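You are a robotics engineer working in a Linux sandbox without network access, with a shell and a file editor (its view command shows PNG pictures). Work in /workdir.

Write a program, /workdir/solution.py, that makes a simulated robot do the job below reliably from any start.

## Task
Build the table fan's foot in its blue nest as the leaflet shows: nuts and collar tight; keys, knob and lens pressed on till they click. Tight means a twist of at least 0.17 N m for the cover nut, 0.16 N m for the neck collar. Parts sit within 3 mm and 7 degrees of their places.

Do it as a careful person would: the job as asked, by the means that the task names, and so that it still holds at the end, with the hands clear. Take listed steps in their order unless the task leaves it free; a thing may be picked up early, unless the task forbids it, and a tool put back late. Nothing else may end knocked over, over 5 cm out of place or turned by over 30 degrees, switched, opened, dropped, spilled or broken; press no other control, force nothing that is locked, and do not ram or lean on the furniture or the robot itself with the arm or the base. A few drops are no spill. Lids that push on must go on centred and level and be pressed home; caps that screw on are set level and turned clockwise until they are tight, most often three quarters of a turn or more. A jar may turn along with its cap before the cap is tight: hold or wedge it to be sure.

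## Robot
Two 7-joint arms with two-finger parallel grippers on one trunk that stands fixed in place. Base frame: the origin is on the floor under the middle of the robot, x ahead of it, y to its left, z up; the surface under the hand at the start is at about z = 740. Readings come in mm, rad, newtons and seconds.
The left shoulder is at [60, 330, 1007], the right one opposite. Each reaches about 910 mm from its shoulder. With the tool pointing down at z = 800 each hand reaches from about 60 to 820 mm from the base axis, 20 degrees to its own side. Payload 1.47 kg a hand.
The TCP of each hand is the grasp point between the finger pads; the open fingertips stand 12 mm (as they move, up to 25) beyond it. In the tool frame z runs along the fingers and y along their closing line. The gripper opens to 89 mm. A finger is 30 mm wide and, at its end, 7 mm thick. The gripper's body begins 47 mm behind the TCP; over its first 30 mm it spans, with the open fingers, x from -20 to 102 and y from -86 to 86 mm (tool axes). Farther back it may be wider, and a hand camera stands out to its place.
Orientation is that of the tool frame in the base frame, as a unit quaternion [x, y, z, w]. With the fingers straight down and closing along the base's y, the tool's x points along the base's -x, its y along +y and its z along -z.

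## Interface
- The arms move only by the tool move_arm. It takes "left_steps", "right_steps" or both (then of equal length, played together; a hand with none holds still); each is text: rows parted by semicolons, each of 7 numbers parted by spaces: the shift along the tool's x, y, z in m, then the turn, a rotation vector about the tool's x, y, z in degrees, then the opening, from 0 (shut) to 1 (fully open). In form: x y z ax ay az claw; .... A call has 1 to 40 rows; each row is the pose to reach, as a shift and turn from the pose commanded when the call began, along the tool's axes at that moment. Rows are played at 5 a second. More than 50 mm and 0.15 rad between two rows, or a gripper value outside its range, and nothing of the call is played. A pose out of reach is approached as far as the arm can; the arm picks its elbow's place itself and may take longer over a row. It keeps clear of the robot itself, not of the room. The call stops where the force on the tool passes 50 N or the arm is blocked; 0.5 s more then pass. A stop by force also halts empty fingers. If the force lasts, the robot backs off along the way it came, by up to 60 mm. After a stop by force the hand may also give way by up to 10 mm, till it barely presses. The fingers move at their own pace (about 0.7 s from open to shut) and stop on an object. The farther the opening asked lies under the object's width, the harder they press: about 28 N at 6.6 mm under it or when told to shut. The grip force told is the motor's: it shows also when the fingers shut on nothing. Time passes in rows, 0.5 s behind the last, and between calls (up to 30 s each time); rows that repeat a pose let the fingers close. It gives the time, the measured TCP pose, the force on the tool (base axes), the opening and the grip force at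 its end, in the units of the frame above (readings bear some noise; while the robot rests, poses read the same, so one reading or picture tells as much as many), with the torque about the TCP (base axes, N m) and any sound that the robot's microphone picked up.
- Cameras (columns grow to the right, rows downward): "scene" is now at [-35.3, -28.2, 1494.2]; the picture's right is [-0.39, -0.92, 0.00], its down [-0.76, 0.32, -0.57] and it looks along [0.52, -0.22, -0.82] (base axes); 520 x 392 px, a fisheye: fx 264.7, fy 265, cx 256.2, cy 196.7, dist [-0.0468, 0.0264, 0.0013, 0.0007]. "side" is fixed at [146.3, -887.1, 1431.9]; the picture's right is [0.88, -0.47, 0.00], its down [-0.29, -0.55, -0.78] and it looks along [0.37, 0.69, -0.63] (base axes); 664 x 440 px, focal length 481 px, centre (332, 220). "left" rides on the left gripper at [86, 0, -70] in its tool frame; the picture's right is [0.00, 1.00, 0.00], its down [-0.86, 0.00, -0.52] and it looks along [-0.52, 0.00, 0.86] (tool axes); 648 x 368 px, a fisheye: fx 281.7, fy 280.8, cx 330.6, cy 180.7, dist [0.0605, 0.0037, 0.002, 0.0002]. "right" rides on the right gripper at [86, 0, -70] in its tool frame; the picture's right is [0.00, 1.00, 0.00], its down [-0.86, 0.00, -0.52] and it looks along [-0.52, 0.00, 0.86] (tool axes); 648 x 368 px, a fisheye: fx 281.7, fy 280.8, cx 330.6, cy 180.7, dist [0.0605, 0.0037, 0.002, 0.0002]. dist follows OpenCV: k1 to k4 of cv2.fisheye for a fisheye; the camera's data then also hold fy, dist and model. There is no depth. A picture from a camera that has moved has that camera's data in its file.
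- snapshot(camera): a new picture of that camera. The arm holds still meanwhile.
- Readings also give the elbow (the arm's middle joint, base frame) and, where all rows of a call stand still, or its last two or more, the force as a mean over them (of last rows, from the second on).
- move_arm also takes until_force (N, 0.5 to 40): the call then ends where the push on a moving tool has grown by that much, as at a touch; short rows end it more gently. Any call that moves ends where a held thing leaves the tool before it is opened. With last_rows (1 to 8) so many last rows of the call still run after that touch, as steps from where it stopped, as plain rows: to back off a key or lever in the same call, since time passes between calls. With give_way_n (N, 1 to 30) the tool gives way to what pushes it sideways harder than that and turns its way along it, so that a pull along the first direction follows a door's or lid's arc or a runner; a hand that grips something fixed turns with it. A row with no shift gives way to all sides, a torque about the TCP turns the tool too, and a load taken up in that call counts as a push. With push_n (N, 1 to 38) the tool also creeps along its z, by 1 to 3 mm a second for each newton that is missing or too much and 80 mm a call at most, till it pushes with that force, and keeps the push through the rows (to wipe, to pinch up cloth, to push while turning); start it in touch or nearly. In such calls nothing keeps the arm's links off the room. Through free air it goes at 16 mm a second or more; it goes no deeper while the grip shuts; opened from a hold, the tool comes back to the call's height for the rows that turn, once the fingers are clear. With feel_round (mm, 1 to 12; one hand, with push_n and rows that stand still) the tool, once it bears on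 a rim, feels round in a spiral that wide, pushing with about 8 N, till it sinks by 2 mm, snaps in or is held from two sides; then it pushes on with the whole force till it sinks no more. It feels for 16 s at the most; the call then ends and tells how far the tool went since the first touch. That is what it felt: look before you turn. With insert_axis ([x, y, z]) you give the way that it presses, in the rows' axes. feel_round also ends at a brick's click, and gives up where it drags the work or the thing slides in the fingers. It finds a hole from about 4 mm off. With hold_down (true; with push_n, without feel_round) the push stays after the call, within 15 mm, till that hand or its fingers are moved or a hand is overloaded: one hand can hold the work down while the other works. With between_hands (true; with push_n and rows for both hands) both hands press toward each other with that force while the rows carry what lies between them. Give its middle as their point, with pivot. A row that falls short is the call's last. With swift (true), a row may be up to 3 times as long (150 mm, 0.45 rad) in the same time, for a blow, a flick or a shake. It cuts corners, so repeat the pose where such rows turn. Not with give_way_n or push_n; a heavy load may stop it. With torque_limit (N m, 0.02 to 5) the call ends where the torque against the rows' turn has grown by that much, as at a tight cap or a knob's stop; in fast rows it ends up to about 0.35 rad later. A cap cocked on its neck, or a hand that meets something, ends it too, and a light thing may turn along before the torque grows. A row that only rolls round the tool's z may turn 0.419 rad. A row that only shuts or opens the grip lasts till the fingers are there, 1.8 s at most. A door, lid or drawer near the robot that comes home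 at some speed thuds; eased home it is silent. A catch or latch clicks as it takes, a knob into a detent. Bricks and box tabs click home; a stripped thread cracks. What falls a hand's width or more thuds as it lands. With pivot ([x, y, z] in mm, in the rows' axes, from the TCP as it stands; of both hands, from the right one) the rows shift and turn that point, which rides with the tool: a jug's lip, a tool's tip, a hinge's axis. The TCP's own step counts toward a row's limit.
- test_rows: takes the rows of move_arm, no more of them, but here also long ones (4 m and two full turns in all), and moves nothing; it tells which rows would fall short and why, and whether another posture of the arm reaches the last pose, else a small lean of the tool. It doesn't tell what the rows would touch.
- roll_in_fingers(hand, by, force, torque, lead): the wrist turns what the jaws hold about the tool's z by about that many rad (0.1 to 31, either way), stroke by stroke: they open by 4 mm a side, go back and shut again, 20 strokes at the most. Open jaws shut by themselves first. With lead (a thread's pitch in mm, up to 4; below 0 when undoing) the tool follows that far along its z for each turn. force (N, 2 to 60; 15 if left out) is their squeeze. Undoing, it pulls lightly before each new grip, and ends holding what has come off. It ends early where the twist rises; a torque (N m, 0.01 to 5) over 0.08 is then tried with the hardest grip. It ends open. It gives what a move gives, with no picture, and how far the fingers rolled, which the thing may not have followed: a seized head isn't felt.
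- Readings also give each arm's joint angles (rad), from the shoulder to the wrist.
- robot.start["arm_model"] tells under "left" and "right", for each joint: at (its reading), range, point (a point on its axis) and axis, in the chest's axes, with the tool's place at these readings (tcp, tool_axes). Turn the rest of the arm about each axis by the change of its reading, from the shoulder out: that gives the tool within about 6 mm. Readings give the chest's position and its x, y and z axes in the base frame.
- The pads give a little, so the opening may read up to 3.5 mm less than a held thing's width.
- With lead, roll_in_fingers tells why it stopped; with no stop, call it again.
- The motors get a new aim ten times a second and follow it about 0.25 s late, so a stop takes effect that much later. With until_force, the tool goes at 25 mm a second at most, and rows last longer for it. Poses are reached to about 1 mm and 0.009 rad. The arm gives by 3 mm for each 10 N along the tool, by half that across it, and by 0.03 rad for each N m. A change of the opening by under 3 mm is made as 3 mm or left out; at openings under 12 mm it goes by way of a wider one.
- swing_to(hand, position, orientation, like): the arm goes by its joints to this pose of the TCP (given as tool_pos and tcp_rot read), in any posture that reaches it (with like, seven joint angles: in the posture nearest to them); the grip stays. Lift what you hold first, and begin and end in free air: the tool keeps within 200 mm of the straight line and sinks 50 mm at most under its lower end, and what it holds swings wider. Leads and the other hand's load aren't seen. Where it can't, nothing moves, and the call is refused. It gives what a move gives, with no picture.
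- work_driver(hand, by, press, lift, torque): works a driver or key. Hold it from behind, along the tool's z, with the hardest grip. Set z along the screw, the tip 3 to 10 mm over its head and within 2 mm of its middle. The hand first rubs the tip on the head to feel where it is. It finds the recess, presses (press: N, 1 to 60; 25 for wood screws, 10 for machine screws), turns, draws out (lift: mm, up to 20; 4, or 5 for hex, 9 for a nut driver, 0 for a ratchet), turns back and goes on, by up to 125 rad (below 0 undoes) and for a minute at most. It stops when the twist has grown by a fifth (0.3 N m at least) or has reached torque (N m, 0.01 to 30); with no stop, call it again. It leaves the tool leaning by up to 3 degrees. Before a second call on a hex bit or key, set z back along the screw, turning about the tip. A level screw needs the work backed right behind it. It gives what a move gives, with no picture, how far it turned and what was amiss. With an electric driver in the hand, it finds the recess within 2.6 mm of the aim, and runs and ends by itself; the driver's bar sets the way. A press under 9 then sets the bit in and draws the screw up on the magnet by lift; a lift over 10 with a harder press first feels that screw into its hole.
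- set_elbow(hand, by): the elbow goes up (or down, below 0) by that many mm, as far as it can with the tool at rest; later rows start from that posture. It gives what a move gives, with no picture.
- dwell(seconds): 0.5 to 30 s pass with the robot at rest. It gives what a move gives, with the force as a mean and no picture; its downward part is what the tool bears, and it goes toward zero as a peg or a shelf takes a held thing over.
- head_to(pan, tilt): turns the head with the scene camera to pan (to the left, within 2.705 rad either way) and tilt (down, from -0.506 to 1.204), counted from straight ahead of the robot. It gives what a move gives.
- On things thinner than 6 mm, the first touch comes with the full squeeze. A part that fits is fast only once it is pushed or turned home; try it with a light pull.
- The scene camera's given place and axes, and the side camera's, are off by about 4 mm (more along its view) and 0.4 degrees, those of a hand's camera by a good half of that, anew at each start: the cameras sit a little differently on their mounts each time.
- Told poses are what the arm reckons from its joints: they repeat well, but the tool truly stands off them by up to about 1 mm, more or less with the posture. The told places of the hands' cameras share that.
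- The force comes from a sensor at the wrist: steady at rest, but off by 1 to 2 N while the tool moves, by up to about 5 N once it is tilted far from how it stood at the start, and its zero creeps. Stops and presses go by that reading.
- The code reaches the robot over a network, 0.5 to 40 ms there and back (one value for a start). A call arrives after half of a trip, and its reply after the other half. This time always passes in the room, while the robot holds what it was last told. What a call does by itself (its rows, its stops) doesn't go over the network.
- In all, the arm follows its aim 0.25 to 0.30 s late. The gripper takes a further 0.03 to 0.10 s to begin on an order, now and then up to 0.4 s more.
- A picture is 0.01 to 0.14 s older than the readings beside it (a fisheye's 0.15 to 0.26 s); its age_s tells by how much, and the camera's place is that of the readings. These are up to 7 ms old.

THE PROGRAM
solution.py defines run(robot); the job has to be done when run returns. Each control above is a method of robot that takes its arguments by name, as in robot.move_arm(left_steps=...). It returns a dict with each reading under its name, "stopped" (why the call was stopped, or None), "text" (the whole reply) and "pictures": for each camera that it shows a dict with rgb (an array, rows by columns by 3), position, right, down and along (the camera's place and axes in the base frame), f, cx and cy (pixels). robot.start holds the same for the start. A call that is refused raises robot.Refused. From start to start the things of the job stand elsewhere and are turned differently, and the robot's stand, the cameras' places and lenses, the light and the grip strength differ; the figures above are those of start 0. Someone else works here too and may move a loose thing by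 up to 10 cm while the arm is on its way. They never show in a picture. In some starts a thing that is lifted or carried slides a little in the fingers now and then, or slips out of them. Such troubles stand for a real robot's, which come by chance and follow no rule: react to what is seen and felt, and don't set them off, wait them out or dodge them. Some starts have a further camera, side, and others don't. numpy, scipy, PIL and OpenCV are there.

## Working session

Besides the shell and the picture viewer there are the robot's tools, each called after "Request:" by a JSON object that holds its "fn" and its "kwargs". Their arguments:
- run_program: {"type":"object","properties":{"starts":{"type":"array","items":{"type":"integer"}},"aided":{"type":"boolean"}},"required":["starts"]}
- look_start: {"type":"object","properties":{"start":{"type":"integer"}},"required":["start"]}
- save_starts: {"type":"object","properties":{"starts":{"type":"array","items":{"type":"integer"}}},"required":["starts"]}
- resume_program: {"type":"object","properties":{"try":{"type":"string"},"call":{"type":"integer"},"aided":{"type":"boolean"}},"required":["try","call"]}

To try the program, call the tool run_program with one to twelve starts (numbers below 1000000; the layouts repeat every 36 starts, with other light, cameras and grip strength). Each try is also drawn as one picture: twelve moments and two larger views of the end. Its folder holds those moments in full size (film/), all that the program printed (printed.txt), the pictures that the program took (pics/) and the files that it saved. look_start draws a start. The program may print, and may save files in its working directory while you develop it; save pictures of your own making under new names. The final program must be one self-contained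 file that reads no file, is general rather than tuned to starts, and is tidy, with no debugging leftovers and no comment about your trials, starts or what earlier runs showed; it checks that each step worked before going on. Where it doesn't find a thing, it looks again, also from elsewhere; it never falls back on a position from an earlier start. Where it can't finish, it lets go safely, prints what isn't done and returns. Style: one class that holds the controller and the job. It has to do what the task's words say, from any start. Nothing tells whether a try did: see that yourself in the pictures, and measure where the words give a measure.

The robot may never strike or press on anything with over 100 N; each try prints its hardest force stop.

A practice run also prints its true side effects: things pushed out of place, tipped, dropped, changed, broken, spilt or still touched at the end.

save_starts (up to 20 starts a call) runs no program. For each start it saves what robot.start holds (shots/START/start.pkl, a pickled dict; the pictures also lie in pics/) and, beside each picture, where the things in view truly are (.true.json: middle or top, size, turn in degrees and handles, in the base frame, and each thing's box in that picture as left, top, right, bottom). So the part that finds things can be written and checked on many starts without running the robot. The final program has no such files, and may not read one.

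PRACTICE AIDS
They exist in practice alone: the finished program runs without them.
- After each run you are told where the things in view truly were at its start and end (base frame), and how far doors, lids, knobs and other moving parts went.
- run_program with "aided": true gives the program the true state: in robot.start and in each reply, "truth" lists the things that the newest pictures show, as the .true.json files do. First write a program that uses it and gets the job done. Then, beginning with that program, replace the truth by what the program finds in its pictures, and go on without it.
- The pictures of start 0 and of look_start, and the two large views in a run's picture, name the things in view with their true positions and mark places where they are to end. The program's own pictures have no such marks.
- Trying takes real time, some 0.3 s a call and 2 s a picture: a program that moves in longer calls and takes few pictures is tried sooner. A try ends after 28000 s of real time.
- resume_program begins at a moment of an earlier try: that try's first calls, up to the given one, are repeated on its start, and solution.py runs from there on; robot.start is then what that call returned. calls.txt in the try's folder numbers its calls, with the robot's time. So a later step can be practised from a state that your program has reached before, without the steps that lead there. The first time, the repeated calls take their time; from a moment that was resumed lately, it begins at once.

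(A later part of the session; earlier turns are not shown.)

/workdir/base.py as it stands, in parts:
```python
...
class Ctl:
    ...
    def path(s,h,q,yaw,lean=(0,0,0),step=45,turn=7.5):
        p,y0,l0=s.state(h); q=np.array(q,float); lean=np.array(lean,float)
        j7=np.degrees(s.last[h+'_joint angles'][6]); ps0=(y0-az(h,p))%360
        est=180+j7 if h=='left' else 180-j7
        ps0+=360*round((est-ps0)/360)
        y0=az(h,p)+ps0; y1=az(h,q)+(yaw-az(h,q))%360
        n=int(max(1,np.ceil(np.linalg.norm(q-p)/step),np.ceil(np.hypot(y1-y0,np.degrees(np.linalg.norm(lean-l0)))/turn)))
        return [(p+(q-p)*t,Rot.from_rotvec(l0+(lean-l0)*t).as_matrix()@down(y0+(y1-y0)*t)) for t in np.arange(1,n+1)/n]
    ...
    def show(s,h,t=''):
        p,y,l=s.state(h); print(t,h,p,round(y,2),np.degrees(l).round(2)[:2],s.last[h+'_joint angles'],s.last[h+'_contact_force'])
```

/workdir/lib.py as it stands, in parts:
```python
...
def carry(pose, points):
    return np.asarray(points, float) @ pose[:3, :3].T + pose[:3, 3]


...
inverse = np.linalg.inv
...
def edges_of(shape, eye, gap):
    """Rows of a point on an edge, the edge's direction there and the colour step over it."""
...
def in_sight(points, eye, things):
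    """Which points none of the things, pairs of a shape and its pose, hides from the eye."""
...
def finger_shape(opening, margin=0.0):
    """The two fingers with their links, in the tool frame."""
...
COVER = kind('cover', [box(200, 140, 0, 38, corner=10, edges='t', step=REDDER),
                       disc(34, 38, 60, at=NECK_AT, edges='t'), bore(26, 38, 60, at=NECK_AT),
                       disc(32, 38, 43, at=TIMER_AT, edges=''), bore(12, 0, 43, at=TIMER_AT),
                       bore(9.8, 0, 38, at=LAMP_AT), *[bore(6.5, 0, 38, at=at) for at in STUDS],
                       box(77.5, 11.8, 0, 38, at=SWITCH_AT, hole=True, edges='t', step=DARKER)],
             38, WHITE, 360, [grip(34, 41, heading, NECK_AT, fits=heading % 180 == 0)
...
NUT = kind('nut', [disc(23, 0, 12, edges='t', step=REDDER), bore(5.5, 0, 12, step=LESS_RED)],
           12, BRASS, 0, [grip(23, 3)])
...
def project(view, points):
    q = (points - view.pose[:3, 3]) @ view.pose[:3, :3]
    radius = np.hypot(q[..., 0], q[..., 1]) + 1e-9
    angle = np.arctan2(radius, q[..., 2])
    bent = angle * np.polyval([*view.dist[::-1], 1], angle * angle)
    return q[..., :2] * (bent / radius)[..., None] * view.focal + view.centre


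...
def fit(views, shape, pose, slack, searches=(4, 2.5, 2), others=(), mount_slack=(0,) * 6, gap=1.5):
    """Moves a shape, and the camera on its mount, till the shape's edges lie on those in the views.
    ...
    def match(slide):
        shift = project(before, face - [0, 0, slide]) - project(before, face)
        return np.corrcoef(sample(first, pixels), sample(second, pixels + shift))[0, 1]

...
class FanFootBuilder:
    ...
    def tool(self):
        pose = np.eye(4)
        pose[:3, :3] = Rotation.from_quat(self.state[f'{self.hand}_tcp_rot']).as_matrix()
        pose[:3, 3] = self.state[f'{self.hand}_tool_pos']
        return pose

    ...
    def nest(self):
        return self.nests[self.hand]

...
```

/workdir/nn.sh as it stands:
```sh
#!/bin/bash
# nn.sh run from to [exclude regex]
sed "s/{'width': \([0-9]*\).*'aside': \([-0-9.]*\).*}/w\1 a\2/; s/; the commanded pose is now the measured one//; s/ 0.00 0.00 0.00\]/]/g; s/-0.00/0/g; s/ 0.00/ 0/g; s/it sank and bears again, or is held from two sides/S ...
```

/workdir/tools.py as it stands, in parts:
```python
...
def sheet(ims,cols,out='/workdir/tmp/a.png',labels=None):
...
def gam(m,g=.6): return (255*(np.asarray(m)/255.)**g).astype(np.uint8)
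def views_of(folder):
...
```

```bash
cd /workdir && cat > tmp/keys.py <<'E'
import sys,glob,re
for f in sorted(glob.glob(f'/workdir/runs/{sys.argv[1]}_start*/notes.txt')):
    cur=None; rows=[]
    for l in open(f):
        m=re.match(r'\s*([\d.]+) #\d+ (\w+ key) (\w+) .*aside.: ([-\d.]+).* (True|False) \[',l)
        if m: cur=dict(t=m[1],name=m[2],hand=m[3],aside=m[4],fits=m[5],tried=[],low=[]); rows.append(cur); continue
        if re.match(r'\s*[\d.]+ #\d+ [a-zT]',l) and 'TROUBLE' not in l: cur=None
        if cur is None: continue
        v=lambda k=0:[float(x) for x in re.findall(r'\[([^\]]*)\]',l)[k].split()]
        if ' astride' in l: cur['ast']=v(1)[:2]
        if ' gripped' in l and 'TROUBLE' not in l: cur['gr']=v(0)[:2]+[v(0)[5]]; cur['grm']=l.split(']')[1].split()[0]
        if '  nest' in l: cur['nest']=v()[:2]
        if '  stems' in l: cur['stems']=v()[:2]
        if '  tried' in l: cur['tried'].append(v(1)[:3])
        if '  lowered' in l: cur['low'].append(v(0)[:3])
        if 'sinking' in l: cur['sink']=l.split()[3]
        if 'TROUBLE' in l: cur['tr']=l.split('TROUBLE')[1].strip()[-22:]
    print(f.split('/')[-2])
    n=0
    for r in rows:
        if r['fits']=='True' and 'gr' in r and r['low']:
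            n+=1
            if n>6: continue
            print(' ',r['t'],r['name'][:3],r['hand'][0],r['aside'],'gr',r['gr'],r['grm'],'n',r.get('nest'),'st',r.get('stems'),'low',r['low'][0],len(r['tried']),r['low'][-1] if len(r['low'])>1 else '',r.get('tr',''))
E
python3 tmp/keys.py 017
```

```text
017_start13
017_start20
  1270.8 red r 0 gr [0.24, 0.0, 0.13] 0.48 n [0.43, -0.23] st [-1.52, 0.16] low [-0.47, 0.44, -1.36] 0  
  1308.0 whi r 4.5 gr [-0.44, -0.0, 0.54] 0.80 n [0.34, -0.2] st [-0.14, -0.52] low [0.25, -0.51, -4.5] 0  
  1347.7 yel r 0 gr [-0.05, -0.08, -0.13] 0.81 n [-0.97, -0.38] st [0.22, -0.34] low [0.18, 0.03, -10.15] 37  llow key did not go in
  1643.8 yel r 4.5 gr [-0.2, 0.02, -0.3] 0.95 n [-0.25, 0.02] st [-0.99, 0.08] low [0.33, 0.29, -2.06] 0  
  1687.2 blu l -4.5 gr [-0.3, 0.0, -0.22] 0.46 n [-0.28, -0.05] st [0.14, -0.16] low [-0.24, -0.42, -1.58] 0  
017_start22
  959.1 red l 0 gr [-0.77, -1.18, -0.26] 0.43 n [-0.51, 0.24] st [-0.02, -0.29] low [-0.43, -0.16, -7.28] 1 [-0.54, 0.24, -0.58] 
  1046.0 whi l -4.5 gr [-0.27, -0.0, -0.02] 0.65 n [-0.04, 0.09] st [-0.52, -0.34] low [0.51, -0.04, -1.09] 0  
  1091.3 yel r 4.5 gr [0.08, -0.0, -0.0] 0.53 n [-0.69, 0.34] st [-0.43, -0.34] low [-0.11, 0.42, -6.1] 0  
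  1138.6 blu l -4.5 gr [-0.71, 0.0, -0.39] 0.45 n [-0.38, 0.18] st [0.9, -0.37] low [-0.34, -0.16, -8.54] 22 [-2.54, -0.48, -1.54] 
017_start24
  920.1 red l -4.5 gr [-0.02, 0.0, -0.03] 0.89 n [0.52, -0.07] st [0.08, -0.36] low [-0.22, -0.35, -1.55] 0  
  957.8 whi r 4.5 gr [0.1, 0.0, 0.4] 0.63 n [0.98, 0.06] st [-0.95, -0.77] low [0.07, 0.35, -1.1] 0  
  1003.8 yel r 4.5 gr [-0.02, 0.29, 0.19] 0.71 n [0.79, 0.22] st [-0.48, -0.8] low [0.1, 0.08, -7.69] 1 [-0.4, 0.27, -0.99] 
  1056.9 blu l -4.5 gr [-0.47, -0.0, -0.03] 0.20 n [0.59, 0.07] st [0.68, -0.72] low [-0.46, -0.87, -1.22] 0  
017_start26
  1268.6 red l -4.5 gr [-0.4, 0.0, -0.29] 0.57 n [0.79, -0.43] st [0.02, 0.36] low [0.32, -0.42, -7.18] 2 [-1.08, -0.13, -0.68] 
  1325.8 whi l -4.5 gr [-0.93, 0.0, -0.08] 0.48 n [0.85, -0.41] st [-0.3, 0.31] low [-0.18, -0.01, -7.76] 1 [-0.78, -0.52, -1.06] 
  1383.0 yel l -4.5 gr [0.16, -0.0, -0.53] 0.87 n [0.75, -0.37] st [-0.14, 0.33] low [0.3, -0.06, -7.73] 1 [-0.09, -0.37, -1.13] 
  1445.1 blu r 4.5 gr [-0.14, -0.0, 0.33] 0.74 n [1.03, -0.01] st [-0.95, 0.17] low [-0.09, 0.71, -0.91] 0  
017_start27
  1036.9 red r 0 gr [-0.14, -0.29, -0.43] 0.86 n [0.62, 0.83] st [-1.17, 0.05] low [0.0, -0.47, -7.33] 2 [-0.2, 0.53, -0.63] 
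  1116.7 whi l 4.5 gr [-0.59, 0.0, 0.18] 0.50 n [0.92, 0.73] st [-0.11, -0.4] low [0.55, 0.15, -11.52] 37  hite key did not go in
  1404.8 whi l 4.5 gr [0.37, 0.0, 0.48] 0.61 n [1.14, 0.93] st [-0.07, -0.29] low [0.06, -0.21, -11.07] 37  hite key did not go in
  1678.0 whi l 4.5 gr [-0.05, -0.0, 0.26] 0.48 n [1.16, 0.83] st [-0.26, -0.25] low [-0.06, -0.43, -11.17] 37  hite key did not go in
  1957.1 whi l 4.5 gr [0.2, 0.01, 1.69] 0.51 n [1.0, 0.68] st [0.04, 0.01] low [0.42, 0.18, -9.9] 37  hite key did not go in
  2254.9 whi l 4.5 gr [-0.43, -0.01, 1.54] 0.52 n [0.92, 0.9] st [-0.51, -0.15] low [0.11, -0.38, -11.35] 37  hite key did not go in
017_start28
017_start29
017_start30
  1236.6 red r 0 gr [0.01, -0.0, -0.48] 0.56 n [-0.41, 0.05] st [-0.3, -0.13] low [1.16, -0.39, -7.46] 2 [-1.35, 0.19, -1.16] 
  1389.6 whi l -4.5 gr [-0.28, 0.0, -0.23] 0.68 n [-0.27, 0.22] st [1.71, -0.41] low [-0.55, -0.65, -6.43] 0  
  1428.5 yel r 0 gr [0.03, 0.0, 0.35] 0.54 n [-0.11, 0.18] st [0.55, -0.37] low [0.01, 0.59, -9.77] 37  llow key did not go in
  1725.2 yel r 0 gr [0.34, -0.0, -0.67] 0.48 n [-0.1, 0.47] st [0.11, 0.05] low [0.6, 0.11, -9.98] 37  llow key did not go in
  2024.2 yel r 0 gr [-0.22, -0.0, 0.14] 0.51 n [-0.02, 0.3] st [-0.2, -0.2] low [0.19, 0.33, -9.91] 37  llow key did not go in
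  2324.2 yel r 0 gr [-0.07, -0.0, 0.23] 0.59 n [-0.39, 0.15] st [-0.22, 0.21] low [0.41, 0.2, -10.42] 62 [-2.69, 1.41, -7.52] llow key did not go in
017_start31
  1160.2 red l 0 gr [-1.9, 0.0, 0.01] 0.53 n [-0.03, 0.4] st [-0.41, 0.36] low [0.28, -0.2, -7.87] 10 [-1.42, -0.5, -1.27] 
  1281.9 whi l -4.5 gr [-0.1, 0.0, -0.75] 0.65 n [-0.07, 0.31] st [-0.52, -0.12] low [0.44, -0.21, -1.19] 0  
  1325.1 yel r -4.5 gr [-0.64, -0.01, 0.57] 0.65 n [0.5, 0.15] st [-1.18, -0.23] low [-0.54, -0.16, -10.67] 37  llow key did not go in
  1603.9 yel r -4.5 gr [-0.28, 0.0, -0.37] 0.53 n [0.47, 0.24] st [-1.43, -0.11] low [0.44, 0.44, -11.41] 37  llow key did not go in
  1876.8 yel r -4.5 gr [0.18, -0.0, -0.06] 0.65 n [0.5, 0.36] st [-1.73, 0.2] low [-0.0, 0.42, -10.67] 37  llow key did not go in
  2152.4 yel r -4.5 gr [0.02, -0.0, -0.24] 0.53 n [0.32, 0.5] st [-1.69, 0.15] low [0.16, -0.38, -10.51] 37  llow key did not go in
017_start32
  991.8 red l 0 gr [-0.49, -0.0, 0.11] 0.44 n [0.31, -0.14] st [-0.51, -0.33] low [-0.06, 0.4, -0.5] 0  
  1044.2 whi r 4.5 gr [0.05, -0.0, -0.21] 0.50 n [0.74, 0.17] st [-0.94, -0.51] low [-0.13, 0.57, -1.33] 0  
  1097.3 yel r 4.5 gr [-0.17, -0.0, 0.2] 0.50 n [-0.23, -0.31] st [0.5, -0.63] low [-0.71, 0.49, -1.31] 0  
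  1143.8 blu r 4.5 gr [0.68, -0.13, 0.1] 0.29 n [0.41, -0.09] st [0.23, -0.57] low [1.03, 0.52, 0.39] 0  
017_start33
  1172.2 red r 0 gr [-0.35, 0.0, -0.58] 0.68 n [0.74, -0.31] st [-1.45, -0.16] low [-0.06, 0.53, -0.52] 0  
  1209.9 whi r 4.5 gr [0.58, -0.0, -0.29] 0.74 n [0.73, -0.26] st [-0.79, -0.46] low [0.72, 0.92, -7.23] 0  
  1287.3 yel r 4.5 gr [-0.7, -0.0, -0.03] 0.86 n [-0.46, -0.28] st [0.61, -0.34] low [-0.03, 0.21, -0.89] 0  
  1361.4 blu r 4.5 gr [0.1, -0.37, -0.39] 0.35 n [0.51, -0.47] st [-0.33, -0.56] low [-0.13, 0.32, -1.25] 0  
```

```bash
cd /workdir && grep -n "red key" runs/017_start28/notes.txt | head -1; ./nn.sh 017_start28 430 1300 tried 170 | head -120
```

```text
79: 465.6 #310 red key right {'width': 24, 'tips': 3, 'heading': 0, 'at': (0, 0), 'aside': 0, 'fits': True} 0 True [573.0 -212.2 740.3 0.00 0.00 104.9] 10.23
 432.5 #286   gripped 24.10 [-0.03 -0.06 0 0 0 -0.53] 0.82 [-0.05 0.39 0.43 0.07 0.09 -0.53]
 444.1 #292   slide 0 24.10
 444.1 #292   nest [-0.22 0.37 -0.04 0.03 0.09 -0.03] 0.68 501
 449.7 #296   lowered [-0.16 -0.17 -5.98 0 -0.16 -0.01] [-0.20 -0.30 0.90]
 457.6 #302   pushed [-0.06 -0.16 0.12 -0.08 0.24 -0.17] [1.43 -1.98 -1.29]
 465.6 #310   nest [-0.11 0.38 0.20 0.11 0.12 0.22] 0.48 1370
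 465.6 #310   inspected [-0.47 0.21 -0.43 0 0 0.40] 0.87 269
 465.6 #310 red key right w24 a0 0 True [573.0 -212.2 740.3 0 0 104.9] 10.23
 473.8 #314   seen [0.06 0.10 -0.70 0 0 -0.23] 0.94 0.89
 480.8 #318   astride [-0.06 -1.29 0 0 0 1.11] 0.50 [-0.16 0.22 -0.65 0 0 0.33] 0.69
 487.6 #324   gripped 24.10 [0.19 -0.58 0 0 0 -0.12] 0.58 [0.42 -1.28 0 0.04 0.32 -0.12]
 490.3 #326     >> stopped in row 4 (right hand): the held thing left the tool
 490.3 #326   lost at [572.3 -212.8 825.1 0 0 -75.4]
 490.3 #326 TROUBLE the red key slipped out
 490.3 #327 red key right w24 a0 0 True [572.3 -212.8 739.6 0 0 -75.4] 10.22
 492.0 #329   seen [13.14 0.89 0 0 0 -179.9] 0.59 0.48
 492.0 #329 red key right w24 a0 0 True [576.5 -225.3 739.6 0 0 104.7] 10.25
 493.5 #331   seen [-1.03 0.17 0 0 0 0.20] 0.56 0.47
 500.7 #335   astride [-3.02 0.32 0 0 0 1.62] 0.52 [0.16 -0.23 2.52 0 0 0.04] 0.49
 500.7 #335 TROUBLE the red key is not between the fingers
 500.7 #336 red key right w24 a0 0 True [576.6 -226.3 739.6 0 0 104.9] 10.25
 505.0 #340   seen [-0.04 -0.18 0 0 0 -0.09] 0.55 0.47
 512.0 #344   astride [-2.95 0.08 0 0 0 1.17] 0.50 [0.17 0.13 2.59 0 0 0.17] 0.43
 515.1 #347   gripped 24.10 [-1.89 0.02 0 0 0 -0.31] 0.24 [-2.23 0.36 -0.15 0.07 -0.09 -0.31]
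 525.1 #353   slide -0.25 24.10
 525.1 #353   nest [0.80 -0.50 0.05 0 0.01 0.04] 0.72 94
 789.7 #571   sinking False [0.10 0 -0.80] False
 790.7 #572 TROUBLE the key did not go onto the stem
 804.4 #578   set down [576.8 -227.1 742.0 -0.12 -0.12 -75.4]
 808.4 #581 red key right w24 a0 0 True [576.8 -227.1 739.6 0 0 -75.4] 10.25
 810.0 #583   seen [1.82 -0.37 0 0 0 -179.8] 0.61 0.52
 817.1 #587   astride [-3.25 -0.22 0 0 0 -1.30] 0.48 [0.24 0.03 3.04 0 0 -0.65] 0.50
 817.1 #587 TROUBLE the red key is not between the fingers
 817.1 #588 red key right w24 a0 0 True [576.9 -228.9 739.6 0 0 104.8] 10.26
 821.4 #592   seen [-0.12 0.17 0 0 0 0.37] 0.56 0.47
 828.4 #596   astride [-3.57 0.44 0 0 0 -0.98] 0.58 [-0.07 0.45 -0.84 0 0 -0.02] 0.42
 828.4 #596 TROUBLE the red key is not between the fingers
 828.4 #597 red key right w24 a0 0 True [576.8 -229.1 739.6 0 0 105.2] 10.26
 832.8 #601   seen [-1.61 -0.22 0 0 0 0.07] 0.60 0.49
 839.8 #605   astride [1.74 0.42 0 0 0 2.66] 0.29 [-0.32 0.05 -1.03 0 0 0.19] 0.40
 841.9 #607   gripped 24.10 [0.18 0 0 0 0 -0.05] 0.03 [0.39 -0.42 -0.67 -0.32 0.04 -0.05]
 851.8 #613   slide 1.75 24.10
 851.8 #613 TROUBLE the red key has slid in the fingers
 866.0 #619   set down [576.8 -229.4 740.6 -0.37 0.12 -74.9]
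 869.9 #622 red key right w24 a0 0 True [576.8 -229.4 739.6 0 0 -74.9] 10.26
 871.5 #624   seen [-1.59 0.42 0 0 0 -179.9] 0.59 0.49
 878.6 #628   astride [-3.42 -0.05 0 0 0 0.61] 0.63 [-0.04 -0.01 -0.68 0 0 -0.09] 0.46
 878.6 #628 TROUBLE the red key is not between the fingers
 878.6 #629 red key right w24 a0 0 True [576.8 -227.7 739.6 0 0 105.2] 10.26
 883.1 #633   seen [0.22 0.03 0 0 0 0.76] 0.57 0.48
 890.2 #637   astride [-3.16 0.01 0 0 0 0.33] 0.59 [0.16 0.18 2.80 0 0 0.12] 0.49
 890.2 #637 TROUBLE the red key is not between the fingers
 890.2 #638 red key right w24 a0 0 True [576.7 -227.5 739.6 0 0 105.9] 10.27
 894.5 #642   seen [-0.34 0.12 0 0 0 -0.36] 0.55 0.46
 901.6 #646   astride [-3.11 0.24 0 0 0 0.88] 0.54 [-0.18 -0.21 2.50 0 0 0.43] 0.48
 901.6 #646 TROUBLE the red key is not between the fingers
 901.6 #647 red key right w24 a0 0 True [576.7 -227.9 739.6 0 0 105.6] 10.27
 905.9 #651   seen [0.30 0.01 0 0 0 -0.14] 0.53 0.44
 913.0 #655   astride [-3.16 0.31 0 0 0 -0.34] 0.55 [0.09 0.10 2.56 0 0 0.31] 0.42
 913.0 #655 TROUBLE the red key is not between the fingers
 913.0 #656 red key right w24 a0 0 True [576.6 -227.6 739.6 0 0 105.4] 10.26
 917.3 #660   seen [0.12 -0.23 0 0 0 0.13] 0.61 0.50
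 924.4 #664   astride [-2.76 -0.12 0 0 0 0.23] 0.56 [0.23 0.14 2.50 0 0 -0.38] 0.50
 930.9 #670   gripped 24.10 [-1.64 0 0 0 0 0.04] 0.35 [-1.83 0.24 0.05 0.14 -0.18 0.04]
 940.9 #676   slide -0.25 24.10
 940.9 #676   nest [-0.27 -0.04 0.38 0 -0.01 0.04] 0.70 94
1199.2 #887   sinking False [-0.10 -0.20 -0.80] False
1200.2 #888 TROUBLE the key did not go onto the stem
```

```bash
cd /workdir && cat > tmp/show.py <<'E'
# show.py RUN_FOLDER t0 t1 [cols] : the program's pictures in a time span
import sys; sys.path.insert(0,'/workdir')
from tools import *
V,D=views_of('/workdir/runs/'+sys.argv[1]); a,b=float(sys.argv[2]),float(sys.argv[3])
V=[v for v in V if a<=v.time<=b][:int(sys.argv[5]) if len(sys.argv)>5 else 6]
sheet([gam(v.rgb,.8) for v in V],int(sys.argv[4]) if len(sys.argv)>4 else 2,labels=[f'{v.time:.0f} {v.where[0]} {v.hand}' for v in V])
E
python3 tmp/show.py 017_start28 470 516 2 8
```

```text
(no output)
```

View /workdir/tmp/a.png

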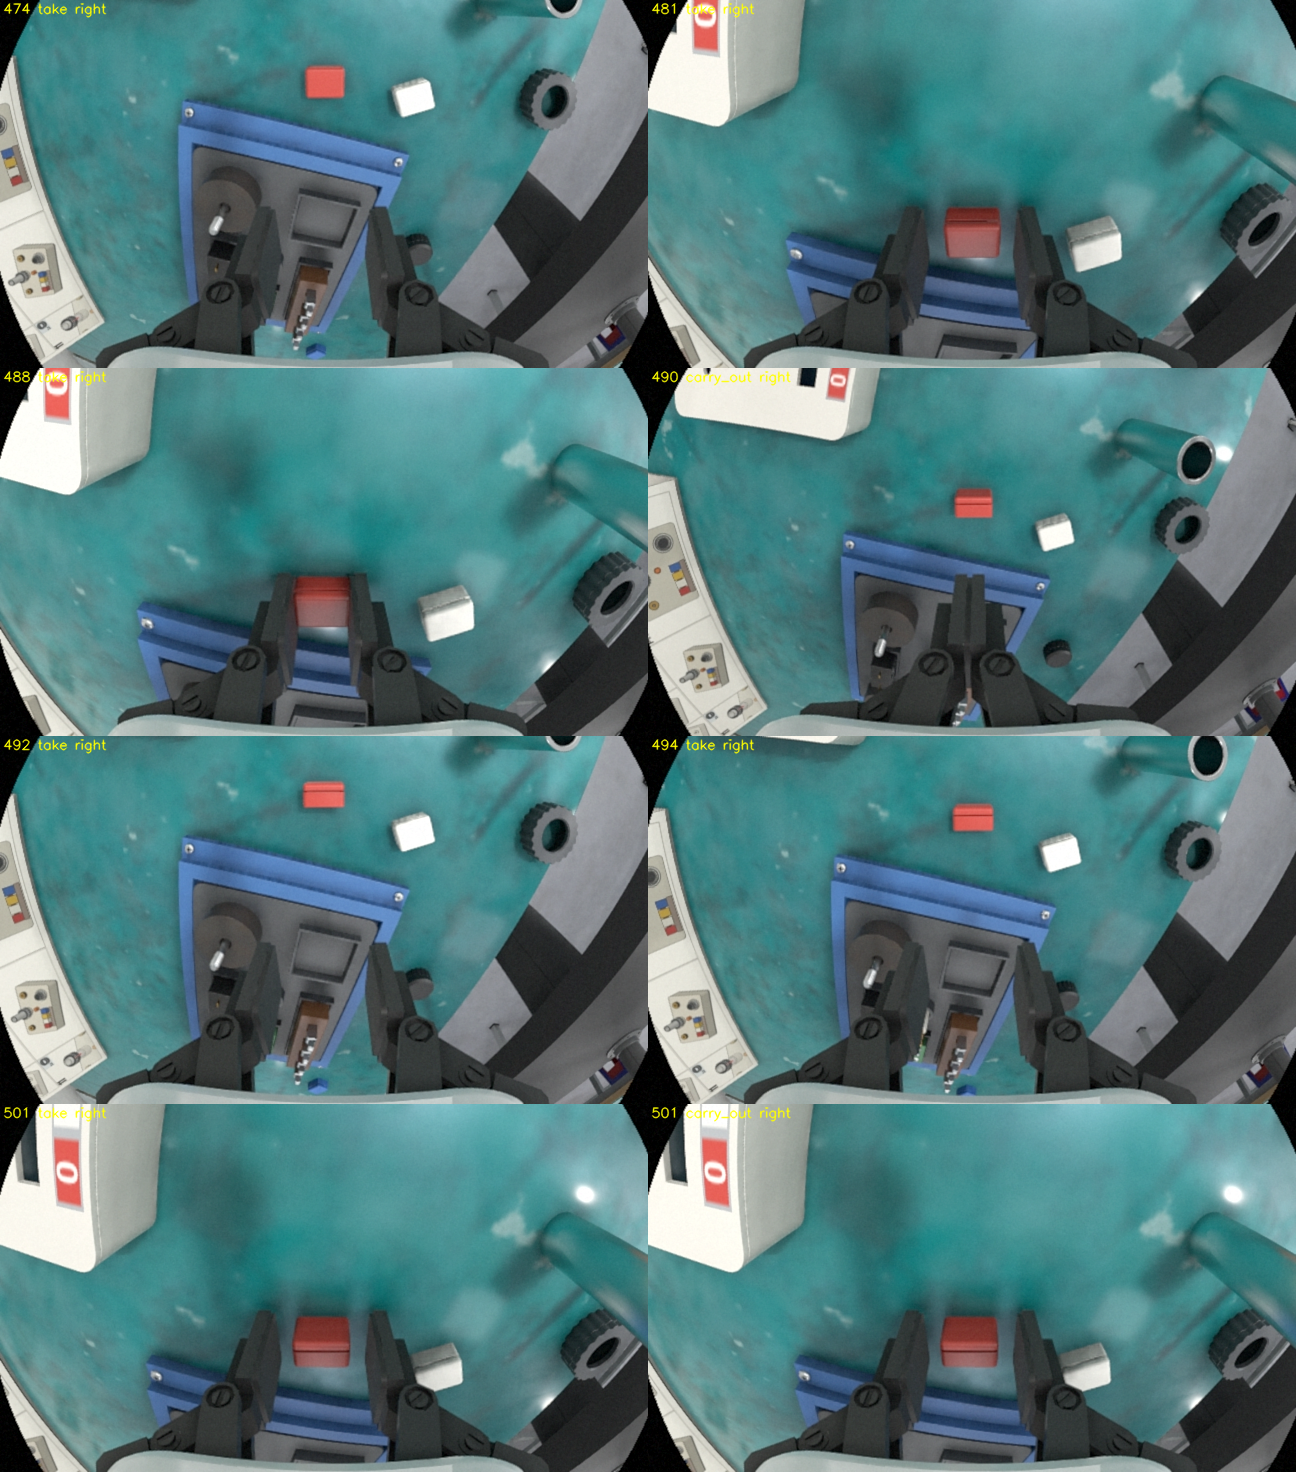

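```bash
cd /workdir && for f in runs/01[4-7]*/notes.txt; do grep -H -B3 -A1 "lost at" $f | grep -v "^--" | sed "s/runs\///; s/\/notes.txt//" | cut -c1-150; done | grep -v ">>" | grep "lost\|TROUBLE\|gripped" | head -80; grep -h "TROUBLE" runs/01[67]*/notes.txt | sed 's/.*TROUBLE//' | sort | uniq -c | sort -rn
```

```text
016_start16- 397.0 #269   gripped 24.00 [-0.53 -0.00 0.00 0.00 0.00 -0.02] 0.49 [-0.62 -0.03 -0.13 0.11 0.02 -0.02]
016_start16: 399.4 #271   lost at [483.3 146.9 809.6 -0.00 -0.00 -15.19]
016_start16- 399.4 #271 TROUBLE the red key slipped out
016_start17- 131.5 #78   gripped 45.50 [-0.07 -0.34 0.00 0.00 0.00 0.00] 0.60 [-0.52 -0.27 0.10 -0.11 -0.01 -0.02]
016_start17: 134.1 #80   lost at [636.2 197.0 828.9 0.00 -0.23 -10.00]
016_start17- 134.1 #80 TROUBLE the weight slipped out
016_start18- 481.8 #311   gripped 39.90 [0.16 -0.36 0.00 0.00 0.00 -0.58] 0.69 [0.43 -0.24 0.07 -0.13 0.09 -0.58]
016_start18: 485.2 #314   lost at [655.2 409.0 829.5 -0.12 -0.00 -21.78]
016_start18- 485.2 #314 TROUBLE the timer slipped out
016_start18-1299.5 #660   gripped 24.80 [-0.40 -0.58 0.00 0.00 0.00 0.00] 0.61 [-0.42 0.05 0.29 0.32 0.17 0.15]
016_start18:1302.3 #662   lost at [457.7 -468.5 830.5 0.00 0.00 -20.00]
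016_start18-1302.3 #662 TROUBLE the tube slipped out
016_start20: 808.5 #525   lost at [424.6 -271.4 753.8 0.12 0.24 -59.5]
016_start20- 808.5 #525 TROUBLE the red key slipped out
016_start23- 172.3 #108   gripped 45.50 [-0.01 -0.18 0.00 0.00 0.00 0.00] 0.60 [-0.12 -0.35 -0.81 0.16 0.24 -0.06]
016_start23: 174.9 #110   lost at [823.1 361.2 829.9 -0.00 0.47 -10.00]
016_start23- 174.9 #110 TROUBLE the weight slipped out
016_start23- 269.5 #175   gripped 38.00 [-0.00 -0.05 0.00 0.00 0.00 -0.02] 0.64 [-0.19 -0.36 -0.20 -0.15 -0.17 -0.02]
016_start23: 276.5 #179   lost at [622.0 99.6 810.5 -0.43 0.35 -90.3]
016_start23- 276.5 #179 TROUBLE the capacitor slipped out
017_start13:1075.0 #598   lost at [619.8 -116.8 801.5 -0.39 0.12 19.71]
017_start13-1075.0 #598 TROUBLE the nut slipped out
017_start20: 620.5 #415   lost at [424.3 -271.4 768.7 0.42 -0.14 118.8]
017_start20- 620.5 #415 TROUBLE the red key slipped out
017_start28- 164.1 #96   gripped 46.10 [-0.02 -0.07 0.00 0.00 0.00 0.00] 0.42 [0.41 -0.06 0.60 0.28 -0.40 -0.04]
017_start28: 166.8 #98   lost at [742.1 -130.9 832.3 0.12 0.00 20.00]
017_start28- 166.8 #98 TROUBLE the weight slipped out
017_start28- 487.6 #324   gripped 24.10 [0.19 -0.58 0.00 0.00 0.00 -0.12] 0.58 [0.42 -1.28 0.00 0.04 0.32 -0.12]
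017_start28: 490.3 #326   lost at [572.3 -212.8 825.1 -0.00 -0.00 -75.4]
017_start28- 490.3 #326 TROUBLE the red key slipped out
017_start29: 924.6 #474   lost at [576.2 34.3 801.6 0.19 -0.34 -29.58]
017_start29- 924.6 #474 TROUBLE the nut slipped out
     21  no nut was found within reach
     18  the yellow key did not go in
     13  the trim ring has slid in the fingers
     11  the white key did not go in
     10  no tube was found within reach
     10  no collar was found within reach
      8  the red key is not between the fingers
      8  no yellow key was found within reach
      7  the capacitor is not where it was
      4  the red key slipped out
      4  the red key has slid in the fingers
      3  the weight slipped out
      3  the knob is not where it was
      2  the weight is not between the fingers
      2  the timer has slid in the fingers
      2  the switch has slid in the fingers
      2  the nut slipped out
      2  the lamp has slid in the fingers
      2  the key did not go onto the stem
      1  the yellow key does not sit in its place
      1  the white key has slid in the fingers
      1  the tube slipped out
      1  the tube is not where it was
      1  the timer slipped out
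      1  the timer is not between the fingers
      1  the fingers met something on the way to the yellow key
      1  the collar is not where it was
      1  the collar has slid in the fingers
      1  the collar did not go in
      1  the capacitor slipped out
      1  the capacitor has slid in the fingers
      1  the blue key does not sit in its place
      1  no capacitor was found within reach
```

```bash
cd /workdir && ./nn.sh 017_start13 960 1080 | tail -28; echo; ./nn.sh 017_start29 880 930 | tail -22; echo; ./nn.sh 017_start20 590 700 | head -30;
```

```text
 969.3 #544   rolled 823.40 fingers rolled: 0.017 / strokes: 2 / stopped: the twist at the wrist rose to the torque asked for
 974.3 #548 nut left w23 a0 0 False [555.5 278.8 739.7] 8.00
 983.1 #552   seen [-0.57 -0.18 0] 0.87 0.78
 989.8 #556   astride [-0.54 -0.19 0] 0.75 [-0.04 -0.05 0.43] 0.77
 992.7 #559   gripped 22.10 [-0.04 -0.01 0] 0.65 [-0.01 -0.06 0.21 -0.22 -0.13 0.10]
1003.5 #564   set down [445.3 229.5 740.1 -0.57 0 -9.77]
1007.4 #567 nut right w23 a0 0 True [445.3 229.5 739.7 0 0 -9.77] 11.00
1015.6 #571   seen [-0.48 -0.27 -0.40 0 0 9.77] 0.90 0.63
1022.5 #575   astride [0.08 0.30 0] 0.76 [0.05 0.17 0.01] 0.81
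1025.4 #578   gripped 22.80 [0.21 -0.16 0] 0.66 [0.56 0.13 -0.10 -0.06 -0.10 0.13]
1033.0 #584   slide -0.25 22.80
1033.0 #584   nest [-0.34 0.26 -0.03 -0.02 -0.11 -0.06] 0.87 389
1039.5 #589   lowered [0.14 -0.13 -6.12 0.29 -0.30 0.34] [1.19 -0.31 1.79]
1059.2 #590   rolled 829.80 fingers rolled: 3.142 / strokes: 2 / stopped: the grip shut on nothing
1061.2 #591   rolled 829.80 fingers rolled: 0.0 / strokes: 0 / stopped: the jaws are shut, and hold nothing
1063.3 #592   rolled 829.80 fingers rolled: 0.0 / strokes: 0 / stopped: the jaws are shut, and hold nothing
1065.3 #593   rolled 829.80 fingers rolled: 0.0 / strokes: 0 / stopped: the jaws are shut, and hold nothing
1067.3 #594   rolled 829.80 fingers rolled: 0.0 / strokes: 0 / stopped: the jaws are shut, and hold nothing
1069.4 #595   rolled 829.80 fingers rolled: 0.0 / strokes: 0 / stopped: the jaws are shut, and hold nothing
1071.4 #596   rolled 829.80 fingers rolled: 0.0 / strokes: 0 / stopped: the jaws are shut, and hold nothing
1073.5 #597   rolled 829.80 fingers rolled: 0.0 / strokes: 0 / stopped: the jaws are shut, and hold nothing
1075.0 #598   lost at [619.8 -116.8 801.5 -0.39 0.12 19.71]
1075.0 #598 TROUBLE the nut slipped out
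1075.0 #599 TROUBLE no nut was found within reach

 890.7 #466   rolled 832.60 fingers rolled: 3.316 / strokes: 2 / stopped: the grip shut on nothing
 910.5 #467   rolled 830.40 fingers rolled: 2.967 / strokes: 2 / stopped: the grip shut on nothing
 912.6 #468   rolled 830.40 fingers rolled: 0.0 / strokes: 0 / stopped: the jaws are shut, and hold nothing
 914.6 #469   rolled 830.40 fingers rolled: 0.0 / strokes: 0 / stopped: the jaws are shut, and hold nothing
 916.8 #470   rolled 830.40 fingers rolled: 0.0 / strokes: 0 / stopped: the jaws are shut, and hold nothing
 918.8 #471   rolled 830.40 fingers rolled: 0.0 / strokes: 0 / stopped: the jaws are shut, and hold nothing
 920.9 #472   rolled 830.40 fingers rolled: 0.0 / strokes: 0 / stopped: the jaws are shut, and hold nothing
 923.0 #473   rolled 830.40 fingers rolled: 0.0 / strokes: 0 / stopped: the jaws are shut, and hold nothing
 924.6 #474   lost at [576.2 34.3 801.6 0.19 -0.34 -29.58]
 924.6 #474 TROUBLE the nut slipped out
 924.6 #475 TROUBLE no nut was found within reach

 590.8 #395   slide -0.25 24.00
 590.8 #395   nest [-0.34 0.08 -0.37 0 0 0.33] 0.55 94
 607.9 #408   tried [0.00 0] [-0.79 -0.14 4.50 -0.08 -0.24 0.02] [-0.10 -0.30 -0.20]
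 612.0 #410   sinking 6.80 [0.40 0 -0.90] False
 620.5 #415     >> stopped in row 13 (right hand): the held thing left the tool
 620.5 #415   lost at [424.3 -271.4 768.7 0.42 -0.14 118.8]
 620.5 #415 TROUBLE the red key slipped out
 620.5 #416 switch right w24 a0 0 True [492.6 -15.83 755.4 0 0 -90.3] -0.11
 629.5 #420   seen [0.55 0.05 0 0 0 -179.5] 0.88 0.77
 636.6 #424   astride [-0.89 0.78 0 0 0 -0.78] 0.55 [-1.46 0.05 -1.30 0 0 0.19] 0.70
 639.6 #427   gripped 24.00 [-0.14 -0.40 0 0 0 0.36] 0.67 [0.09 -0.59 -0.55 0.16 0 0.36]
 651.3 #433   slide 0.25 24.00
 651.3 #433   nest [0.06 0.16 0.03 -0.28 -0.13 -0.02] 0.58 602
 654.9 #435   lowered [-0.57 0.52 -2.83 -0.08 0.08 -0.20] [-1.50 2.00 0.50]
 662.8 #441   pushed [-0.97 0.83 1.47 0.33 0.49 0.29] [-0.77 -0.32 -4.30]
 670.7 #449   nest [-0.05 -0.07 -0.34 -0.06 -0.19 -0.07] 0.48 1847
 670.7 #449   inspected [0.89 0.21 -0.23 0 0 -0.85] 0.68 267
 670.7 #449 red key right w24 a0 0 True [424.3 -271.4 739.4 0 0 118.8] 9.80
 673.3 #451   seen [0.41 -0.24 0 0 0 -0.67] 0.86 0.73
 680.3 #455   astride [-0.13 -0.09 0 0 0 -0.21] 0.64 [0.07 -0.02 0.20 0 0 -0.19] 0.75
 682.1 #457   gripped 24.00 [-0.27 0 0 0 0 0.13] 0.46 [-0.19 0.29 0.36 -0.12 0.20 0.13]
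 689.2 #463   slide -0.50 24.00
 689.2 #463   nest [-1.48 -0.14 0.05 0 0 -0.10] 0.66 95
 699.9 #471   tried [0.00 0] [0.65 0.32 -0.15 0 0 -0.08] [0.31 0.39 -0.20]
```

```bash
cd /workdir && ./nn.sh 017_start29 800 891 | tail -22; for f in runs/01[67]*/notes.txt; do awk -v f=$f '/ nut (left|right).*True \[/{n=1; s=""} n&&/gripped/{s=$4" "$11} n&&/slide/{s=s" sl "$4} n&&/lowered|pushed|tried/{l=$0; sub(/^ *[0-9.]+ #[0-9]+ +/,"",l); k++} n&&/rolled/{print substr(f,6,11), s, k, l, $4, $7; n=0;k=0}' $f; done | sed 's/0\.00/0/g' | cut -c1-170
```

```text
 827.8 #440   rolled 821.60 fingers rolled: 3.578 / strokes: 4 / stopped: the twist at the wrist rose to the torque asked for
 839.0 #441   rolled 821.60 fingers rolled: 0.017 / strokes: 2 / stopped: the twist at the wrist rose to the torque asked for
 845.0 #445 nut left w23 a0 0 True [665.4 170.8 739.9] 11.00
 846.9 #447   seen [-0.17 0.02 0] 0.93 0.86
 854.0 #451   astride [-0.07 -0.37 0] 0.72 [0.09 -0.19 0.25] 0.79
 860.8 #457   gripped 22.80 [0.15 -0.26 0] 0.70 [0.03 -0.07 -0.66 0.02 -0.23 0.21]
 867.6 #463   slide -0.25 22.80
 867.6 #463   nest [1.84 -0.10 1.39 0.21 0.05 -0.03] 0.73 232
 870.9 #465   lowered [0.37 0.22 -7.50 0.11 -0.03 -0.16] [0.16 -0.32 -0.70]
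 890.7 #466   rolled 832.60 fingers rolled: 3.316 / strokes: 2 / stopped: the grip shut on nothing
016_start13 22.80 0.66 sl -0.25 1 lowered [0.46 -0.20 -5.34 0.22 0.06 0.08] [-0.50 0.06 -0.10] 'chest axes',
016_start13 22.80 0.63 sl -0.25 1 lowered [-0.09 -0.42 -5.67 0.17 -0.32 0.02] [-1.14 0.22 0.11] 824.60 18.85
016_start15 21.20 0.69 sl -0.25 1 lowered [-0.03 0.02 -6.42 -0.14 -0.08 -0.14] [0.27 0.08 -0.20] 'chest axes',
016_start15 22.30 0.63 sl -0.25 1 lowered [-0.05 0.14 -5.77 0.23 0.04 0.14] [-1.10 -0.19 -0.30] 825.40 18.85
016_start16 22.10 0.67 sl -0.25 1 lowered [0.30 -0.35 -5.87 0.14 -0.08 0.03] [0.31 0.06 -0.50] 'chest axes',
016_start16 22.30 0.71 sl -0.25 1 lowered [0.02 -0.01 -6.02 0.07 -0.15 0.12] [0.06 -0.71 -1.00] 825.60 18.85
016_start17 22.80 0.68 sl -0.25 1 lowered [0.14 0.41 -6.07 -0.07 -0.15 0.16] [-0.41 0.18 -0.30] 'chest axes',
016_start17 22.80 0.72 sl -0.25 1 lowered [0.10 -0.20 -6.17 0.07 -0.15 0.07] [0.11 -0.49 0.30] 825.50 18.675
016_start18 21.70 0.68 sl -0.25 1 lowered [-0.24 -0.05 -6.16 0.06 -0.22 0.06] [-0.32 0.16 -0.40] 'chest axes',
016_start18 22.80 0.73 sl -0.25 1 lowered [-0.03 0.54 -6.23 0 0 0.25] [-0.10 0.28 0.10] 827.00 18.85
016_start19 21.60 0.65 sl -0.25 1 lowered [0.06 0.20 -5.80 0.22 -0.06 -0.34] [0 0 0.40] 'chest axes',
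016_start19 22.40 0.68 sl 0 1 lowered [-0.49 0.38 -5.05 -0.11 0.04 0.14] [-0.73 0.22 0.50] 824.90 18.675
016_start20 22.80 0.65 sl -0.25 1 lowered [0.08 -0.18 -4.83 0.02 -0.36 -0.35] [0.21 -0.24 -0.10] 'chest axes',
016_start20 22.80 0.70 sl -0.25 1 lowered [0.28 -0.17 -5.72 -0.14 0.29 -0.06] [0.15 -0.91 -0.40] 825.60 18.675
016_start21 22.40 0.69 sl -0.25 1 lowered [0.09 0.45 -6.00 0.36 0.02 0.17] [1.00 0.94 3.69] 'chest axes',
016_start21 22.80 0.70 sl -0.25 1 lowered [-0.10 -0.18 -5.83 0.04 0.11 0.22] [0.42 -0.75 -0.70] 827.00 18.85
016_start24 21.30 0.67 sl 0.25 1 lowered [-0.38 -0.34 -6.45 -0.29 0.14 -0.10] [0.28 -0.02 -0.10] 'chest axes',
016_start24 22.80 0.70 sl -0.25 1 lowered [0.25 0.54 -6.17 0.22 -0.06 0.14] [-0.07 0.28 0.70] 825.10 19.024
016_start25 22.40 0.71 sl -0.25 1 lowered [-0.04 -0.18 -6.07 0.16 -0.28 -0.12] [0.14 -0.55 -0.90] 'chest axes',
016_start25 22.80 0.69 sl -0.25 1 lowered [-0.40 -0.72 -5.75 -0.11 0.04 -0.12] [-0.09 -0.57 -1.20] 824.70 18.675
017_start13 22.80 0.66 sl -0.25 1 lowered [0.27 -0.33 -6.10 -0.03 0.11 0.03] [-0.31 -0.06 -0.10] 'chest axes',
017_start13 22.80 0.66 sl -0.25 1 lowered [0.14 -0.13 -6.12 0.29 -0.30 0.34] [1.19 -0.31 1.79] 829.80 3.142
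017_start20 22.80 0.67 sl -0.25 1 lowered [-0.08 -0.51 -5.95 -0.10 0.50 -0.27] [0.66 -0.04 1.41] 'chest axes',
017_start20 22.80 0.69 sl -0.25 1 lowered [0.02 0.10 -6.68 0.11 -0.04 0.26] [1.04 0.31 0.70] 827.10 18.675
017_start22 22.40 0.74 sl -0.25 1 lowered [0.61 -0.40 -6.37 -0.23 0.28 0.18] [0.33 0.54 -0.60] 'chest axes',
017_start22 22.80 0.67 sl -0.25 1 lowered [0.17 -0.18 -6.29 0.29 0.14 0.08] [-0.13 -0.16 -0.70] 826.60 18.675
017_start24 21.30 0.70 sl -0.25 1 lowered [0.04 -0.39 -5.82 0.19 -0.18 -0.03] [0.13 -0.16 -0.80] 'chest axes',
017_start24 22.80 0.68 sl -0.25 1 lowered [0.23 0.12 -6.25 0.27 -0.31 -0.35] [0.70 -0.40 0.20] 826.50 19.024
017_start26 22.90 0.71 sl -0.25 1 lowered [-0.87 -0.88 -6.00 -0.14 -0.08 -0.32] [-0.72 -0.05 -0.70] 'chest axes',
017_start26 22.00 0.71 sl -0.25 1 lowered [-0.20 -0.52 -5.95 0.08 0.22 0.05] [-0.34 -0.11 -0.20] 824.70 18.85
017_start27 22.90 0.75 sl -0.25 1 lowered [0.39 -0.67 -5.92 -0.07 -0.15 -0.03] [0.58 -0.69 0.10] 'chest axes',
017_start27 21.20 0.66 sl -0.25 2 pushed [-0.75 0.12 -5.01 -0.04 -0.11 0.12] [0.10 0.43 -1.39] 826.80 19.024
017_start29 22.80 0.67 sl -0.25 1 lowered [-0.09 0.24 -5.34 -0.09 0.13 -0.07] [0.28 -0.10 -0.40] 'chest axes',
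017_start29 22.80 0.70 sl -0.25 1 lowered [0.37 0.22 -7.50 0.11 -0.03 -0.16] [0.16 -0.32 -0.70] 832.60 3.316
017_start30 22.90 0.74 sl -0.25 1 lowered [0.10 -0.20 -7.24 -0.16 -0.28 -0.20] [-0.10 0.17 0.20] 'chest axes',
017_start30 22.90 0.67 sl -0.25 1 lowered [-0.20 0.04 -5.78 -0.43 -0.19 -0.03] [0.12 0.26 -0.50] 825.40 18.85
017_start31 22.40 0.69 sl -0.25 1 lowered [0.48 -0.45 -5.59 0.13 0.09 0.15] [-0 -0 -0.10] 'chest axes',
017_start31 22.40 0.69 sl -0.25 1 lowered [-0.16 -0.27 -6.30 -0.22 0.06 0.03] [-0.19 -0.12 -0.10] 825.90 18.85
017_start32 22.80 0.67 sl -0.25 1 lowered [-0.23 -0.09 -5.30 0.28 0.16 0.31] [-0.46 -0.20 -0.20] 'chest axes',
017_start32 22.40 0.74 sl -0.25 1 lowered [-0.46 0.05 -6.65 0.30 0.20 -0.10] [0.17 0.10 -0.40] 826.20 19.024
017_start33 21.90 0.65 sl -0.25 1 lowered [0.30 -0.72 -6.20 -0.06 -0.22 -0.08] [-0.15 -0.26 0.50] 'chest axes',
017_start33 22.80 0.66 sl -0.25 2 pushed [0.13 -0.22 -6.39 -0.11 -0.02 0.13] [2.75 0.04 -1.80] 824.90 18.5
```

```bash
cd /workdir && cat > tmp/n1.py <<'E'
import sys; sys.path.insert(0,'/workdir')
from tools import *
import lib; from lib import *
ims=[]
for run,t in (('017_start29',867.6),('017_start13',1033.0)):
    V,D=views_of('/workdir/runs/'+run)
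    v=[v for v in V if abs(v.time-t)<0.3][0]
    cov=v.nest@dict(v.built)['cover']
    held=v.tool@v.held
    r=fit([v],COVER.shape,cov,(1.5,1.5,1,.15,.15,.5),(6,4,2.5),[(NUT.shape,held)],gap=2.5)
    print(r.move,r.match,r.points)
    for pose in (cov,r.pose):
        m=gam(v.rgb,1.2); m=cv2.resize(m,None,fx=2,fy=2,interpolation=cv2.INTER_CUBIC)
        for shape,p,col in ((COVER.shape,pose,(255,0,0)),(NUT.shape,held,(0,0,255))):
            eye=v.pose[:3,3]; rows=edges_of(shape,carry(inverse(p),eye),2.5); P=carry(p,rows[:,:3]); P=P[in_sight(P,eye,[(shape,p),(finger_shape(v.opening,.8),v.tool)])]
            for q in project(v,P)*2+.5: cv2.circle(m,(int(round(q[0])),int(round(q[1]))),1,col,-1)
        ims.append(m[100:700,300:1000])
sheet(ims,2)
E
python3 tmp/n1.py
```

```text
[ 1.83566836 -0.09703885  1.41439835  0.19963676  0.06036075 -0.03377991] 0.6825374499419316 256
[-0.33099821  0.25673401 -0.03268193 -0.02142993 -0.10205283 -0.06139793] 0.8313702992580781 417
```

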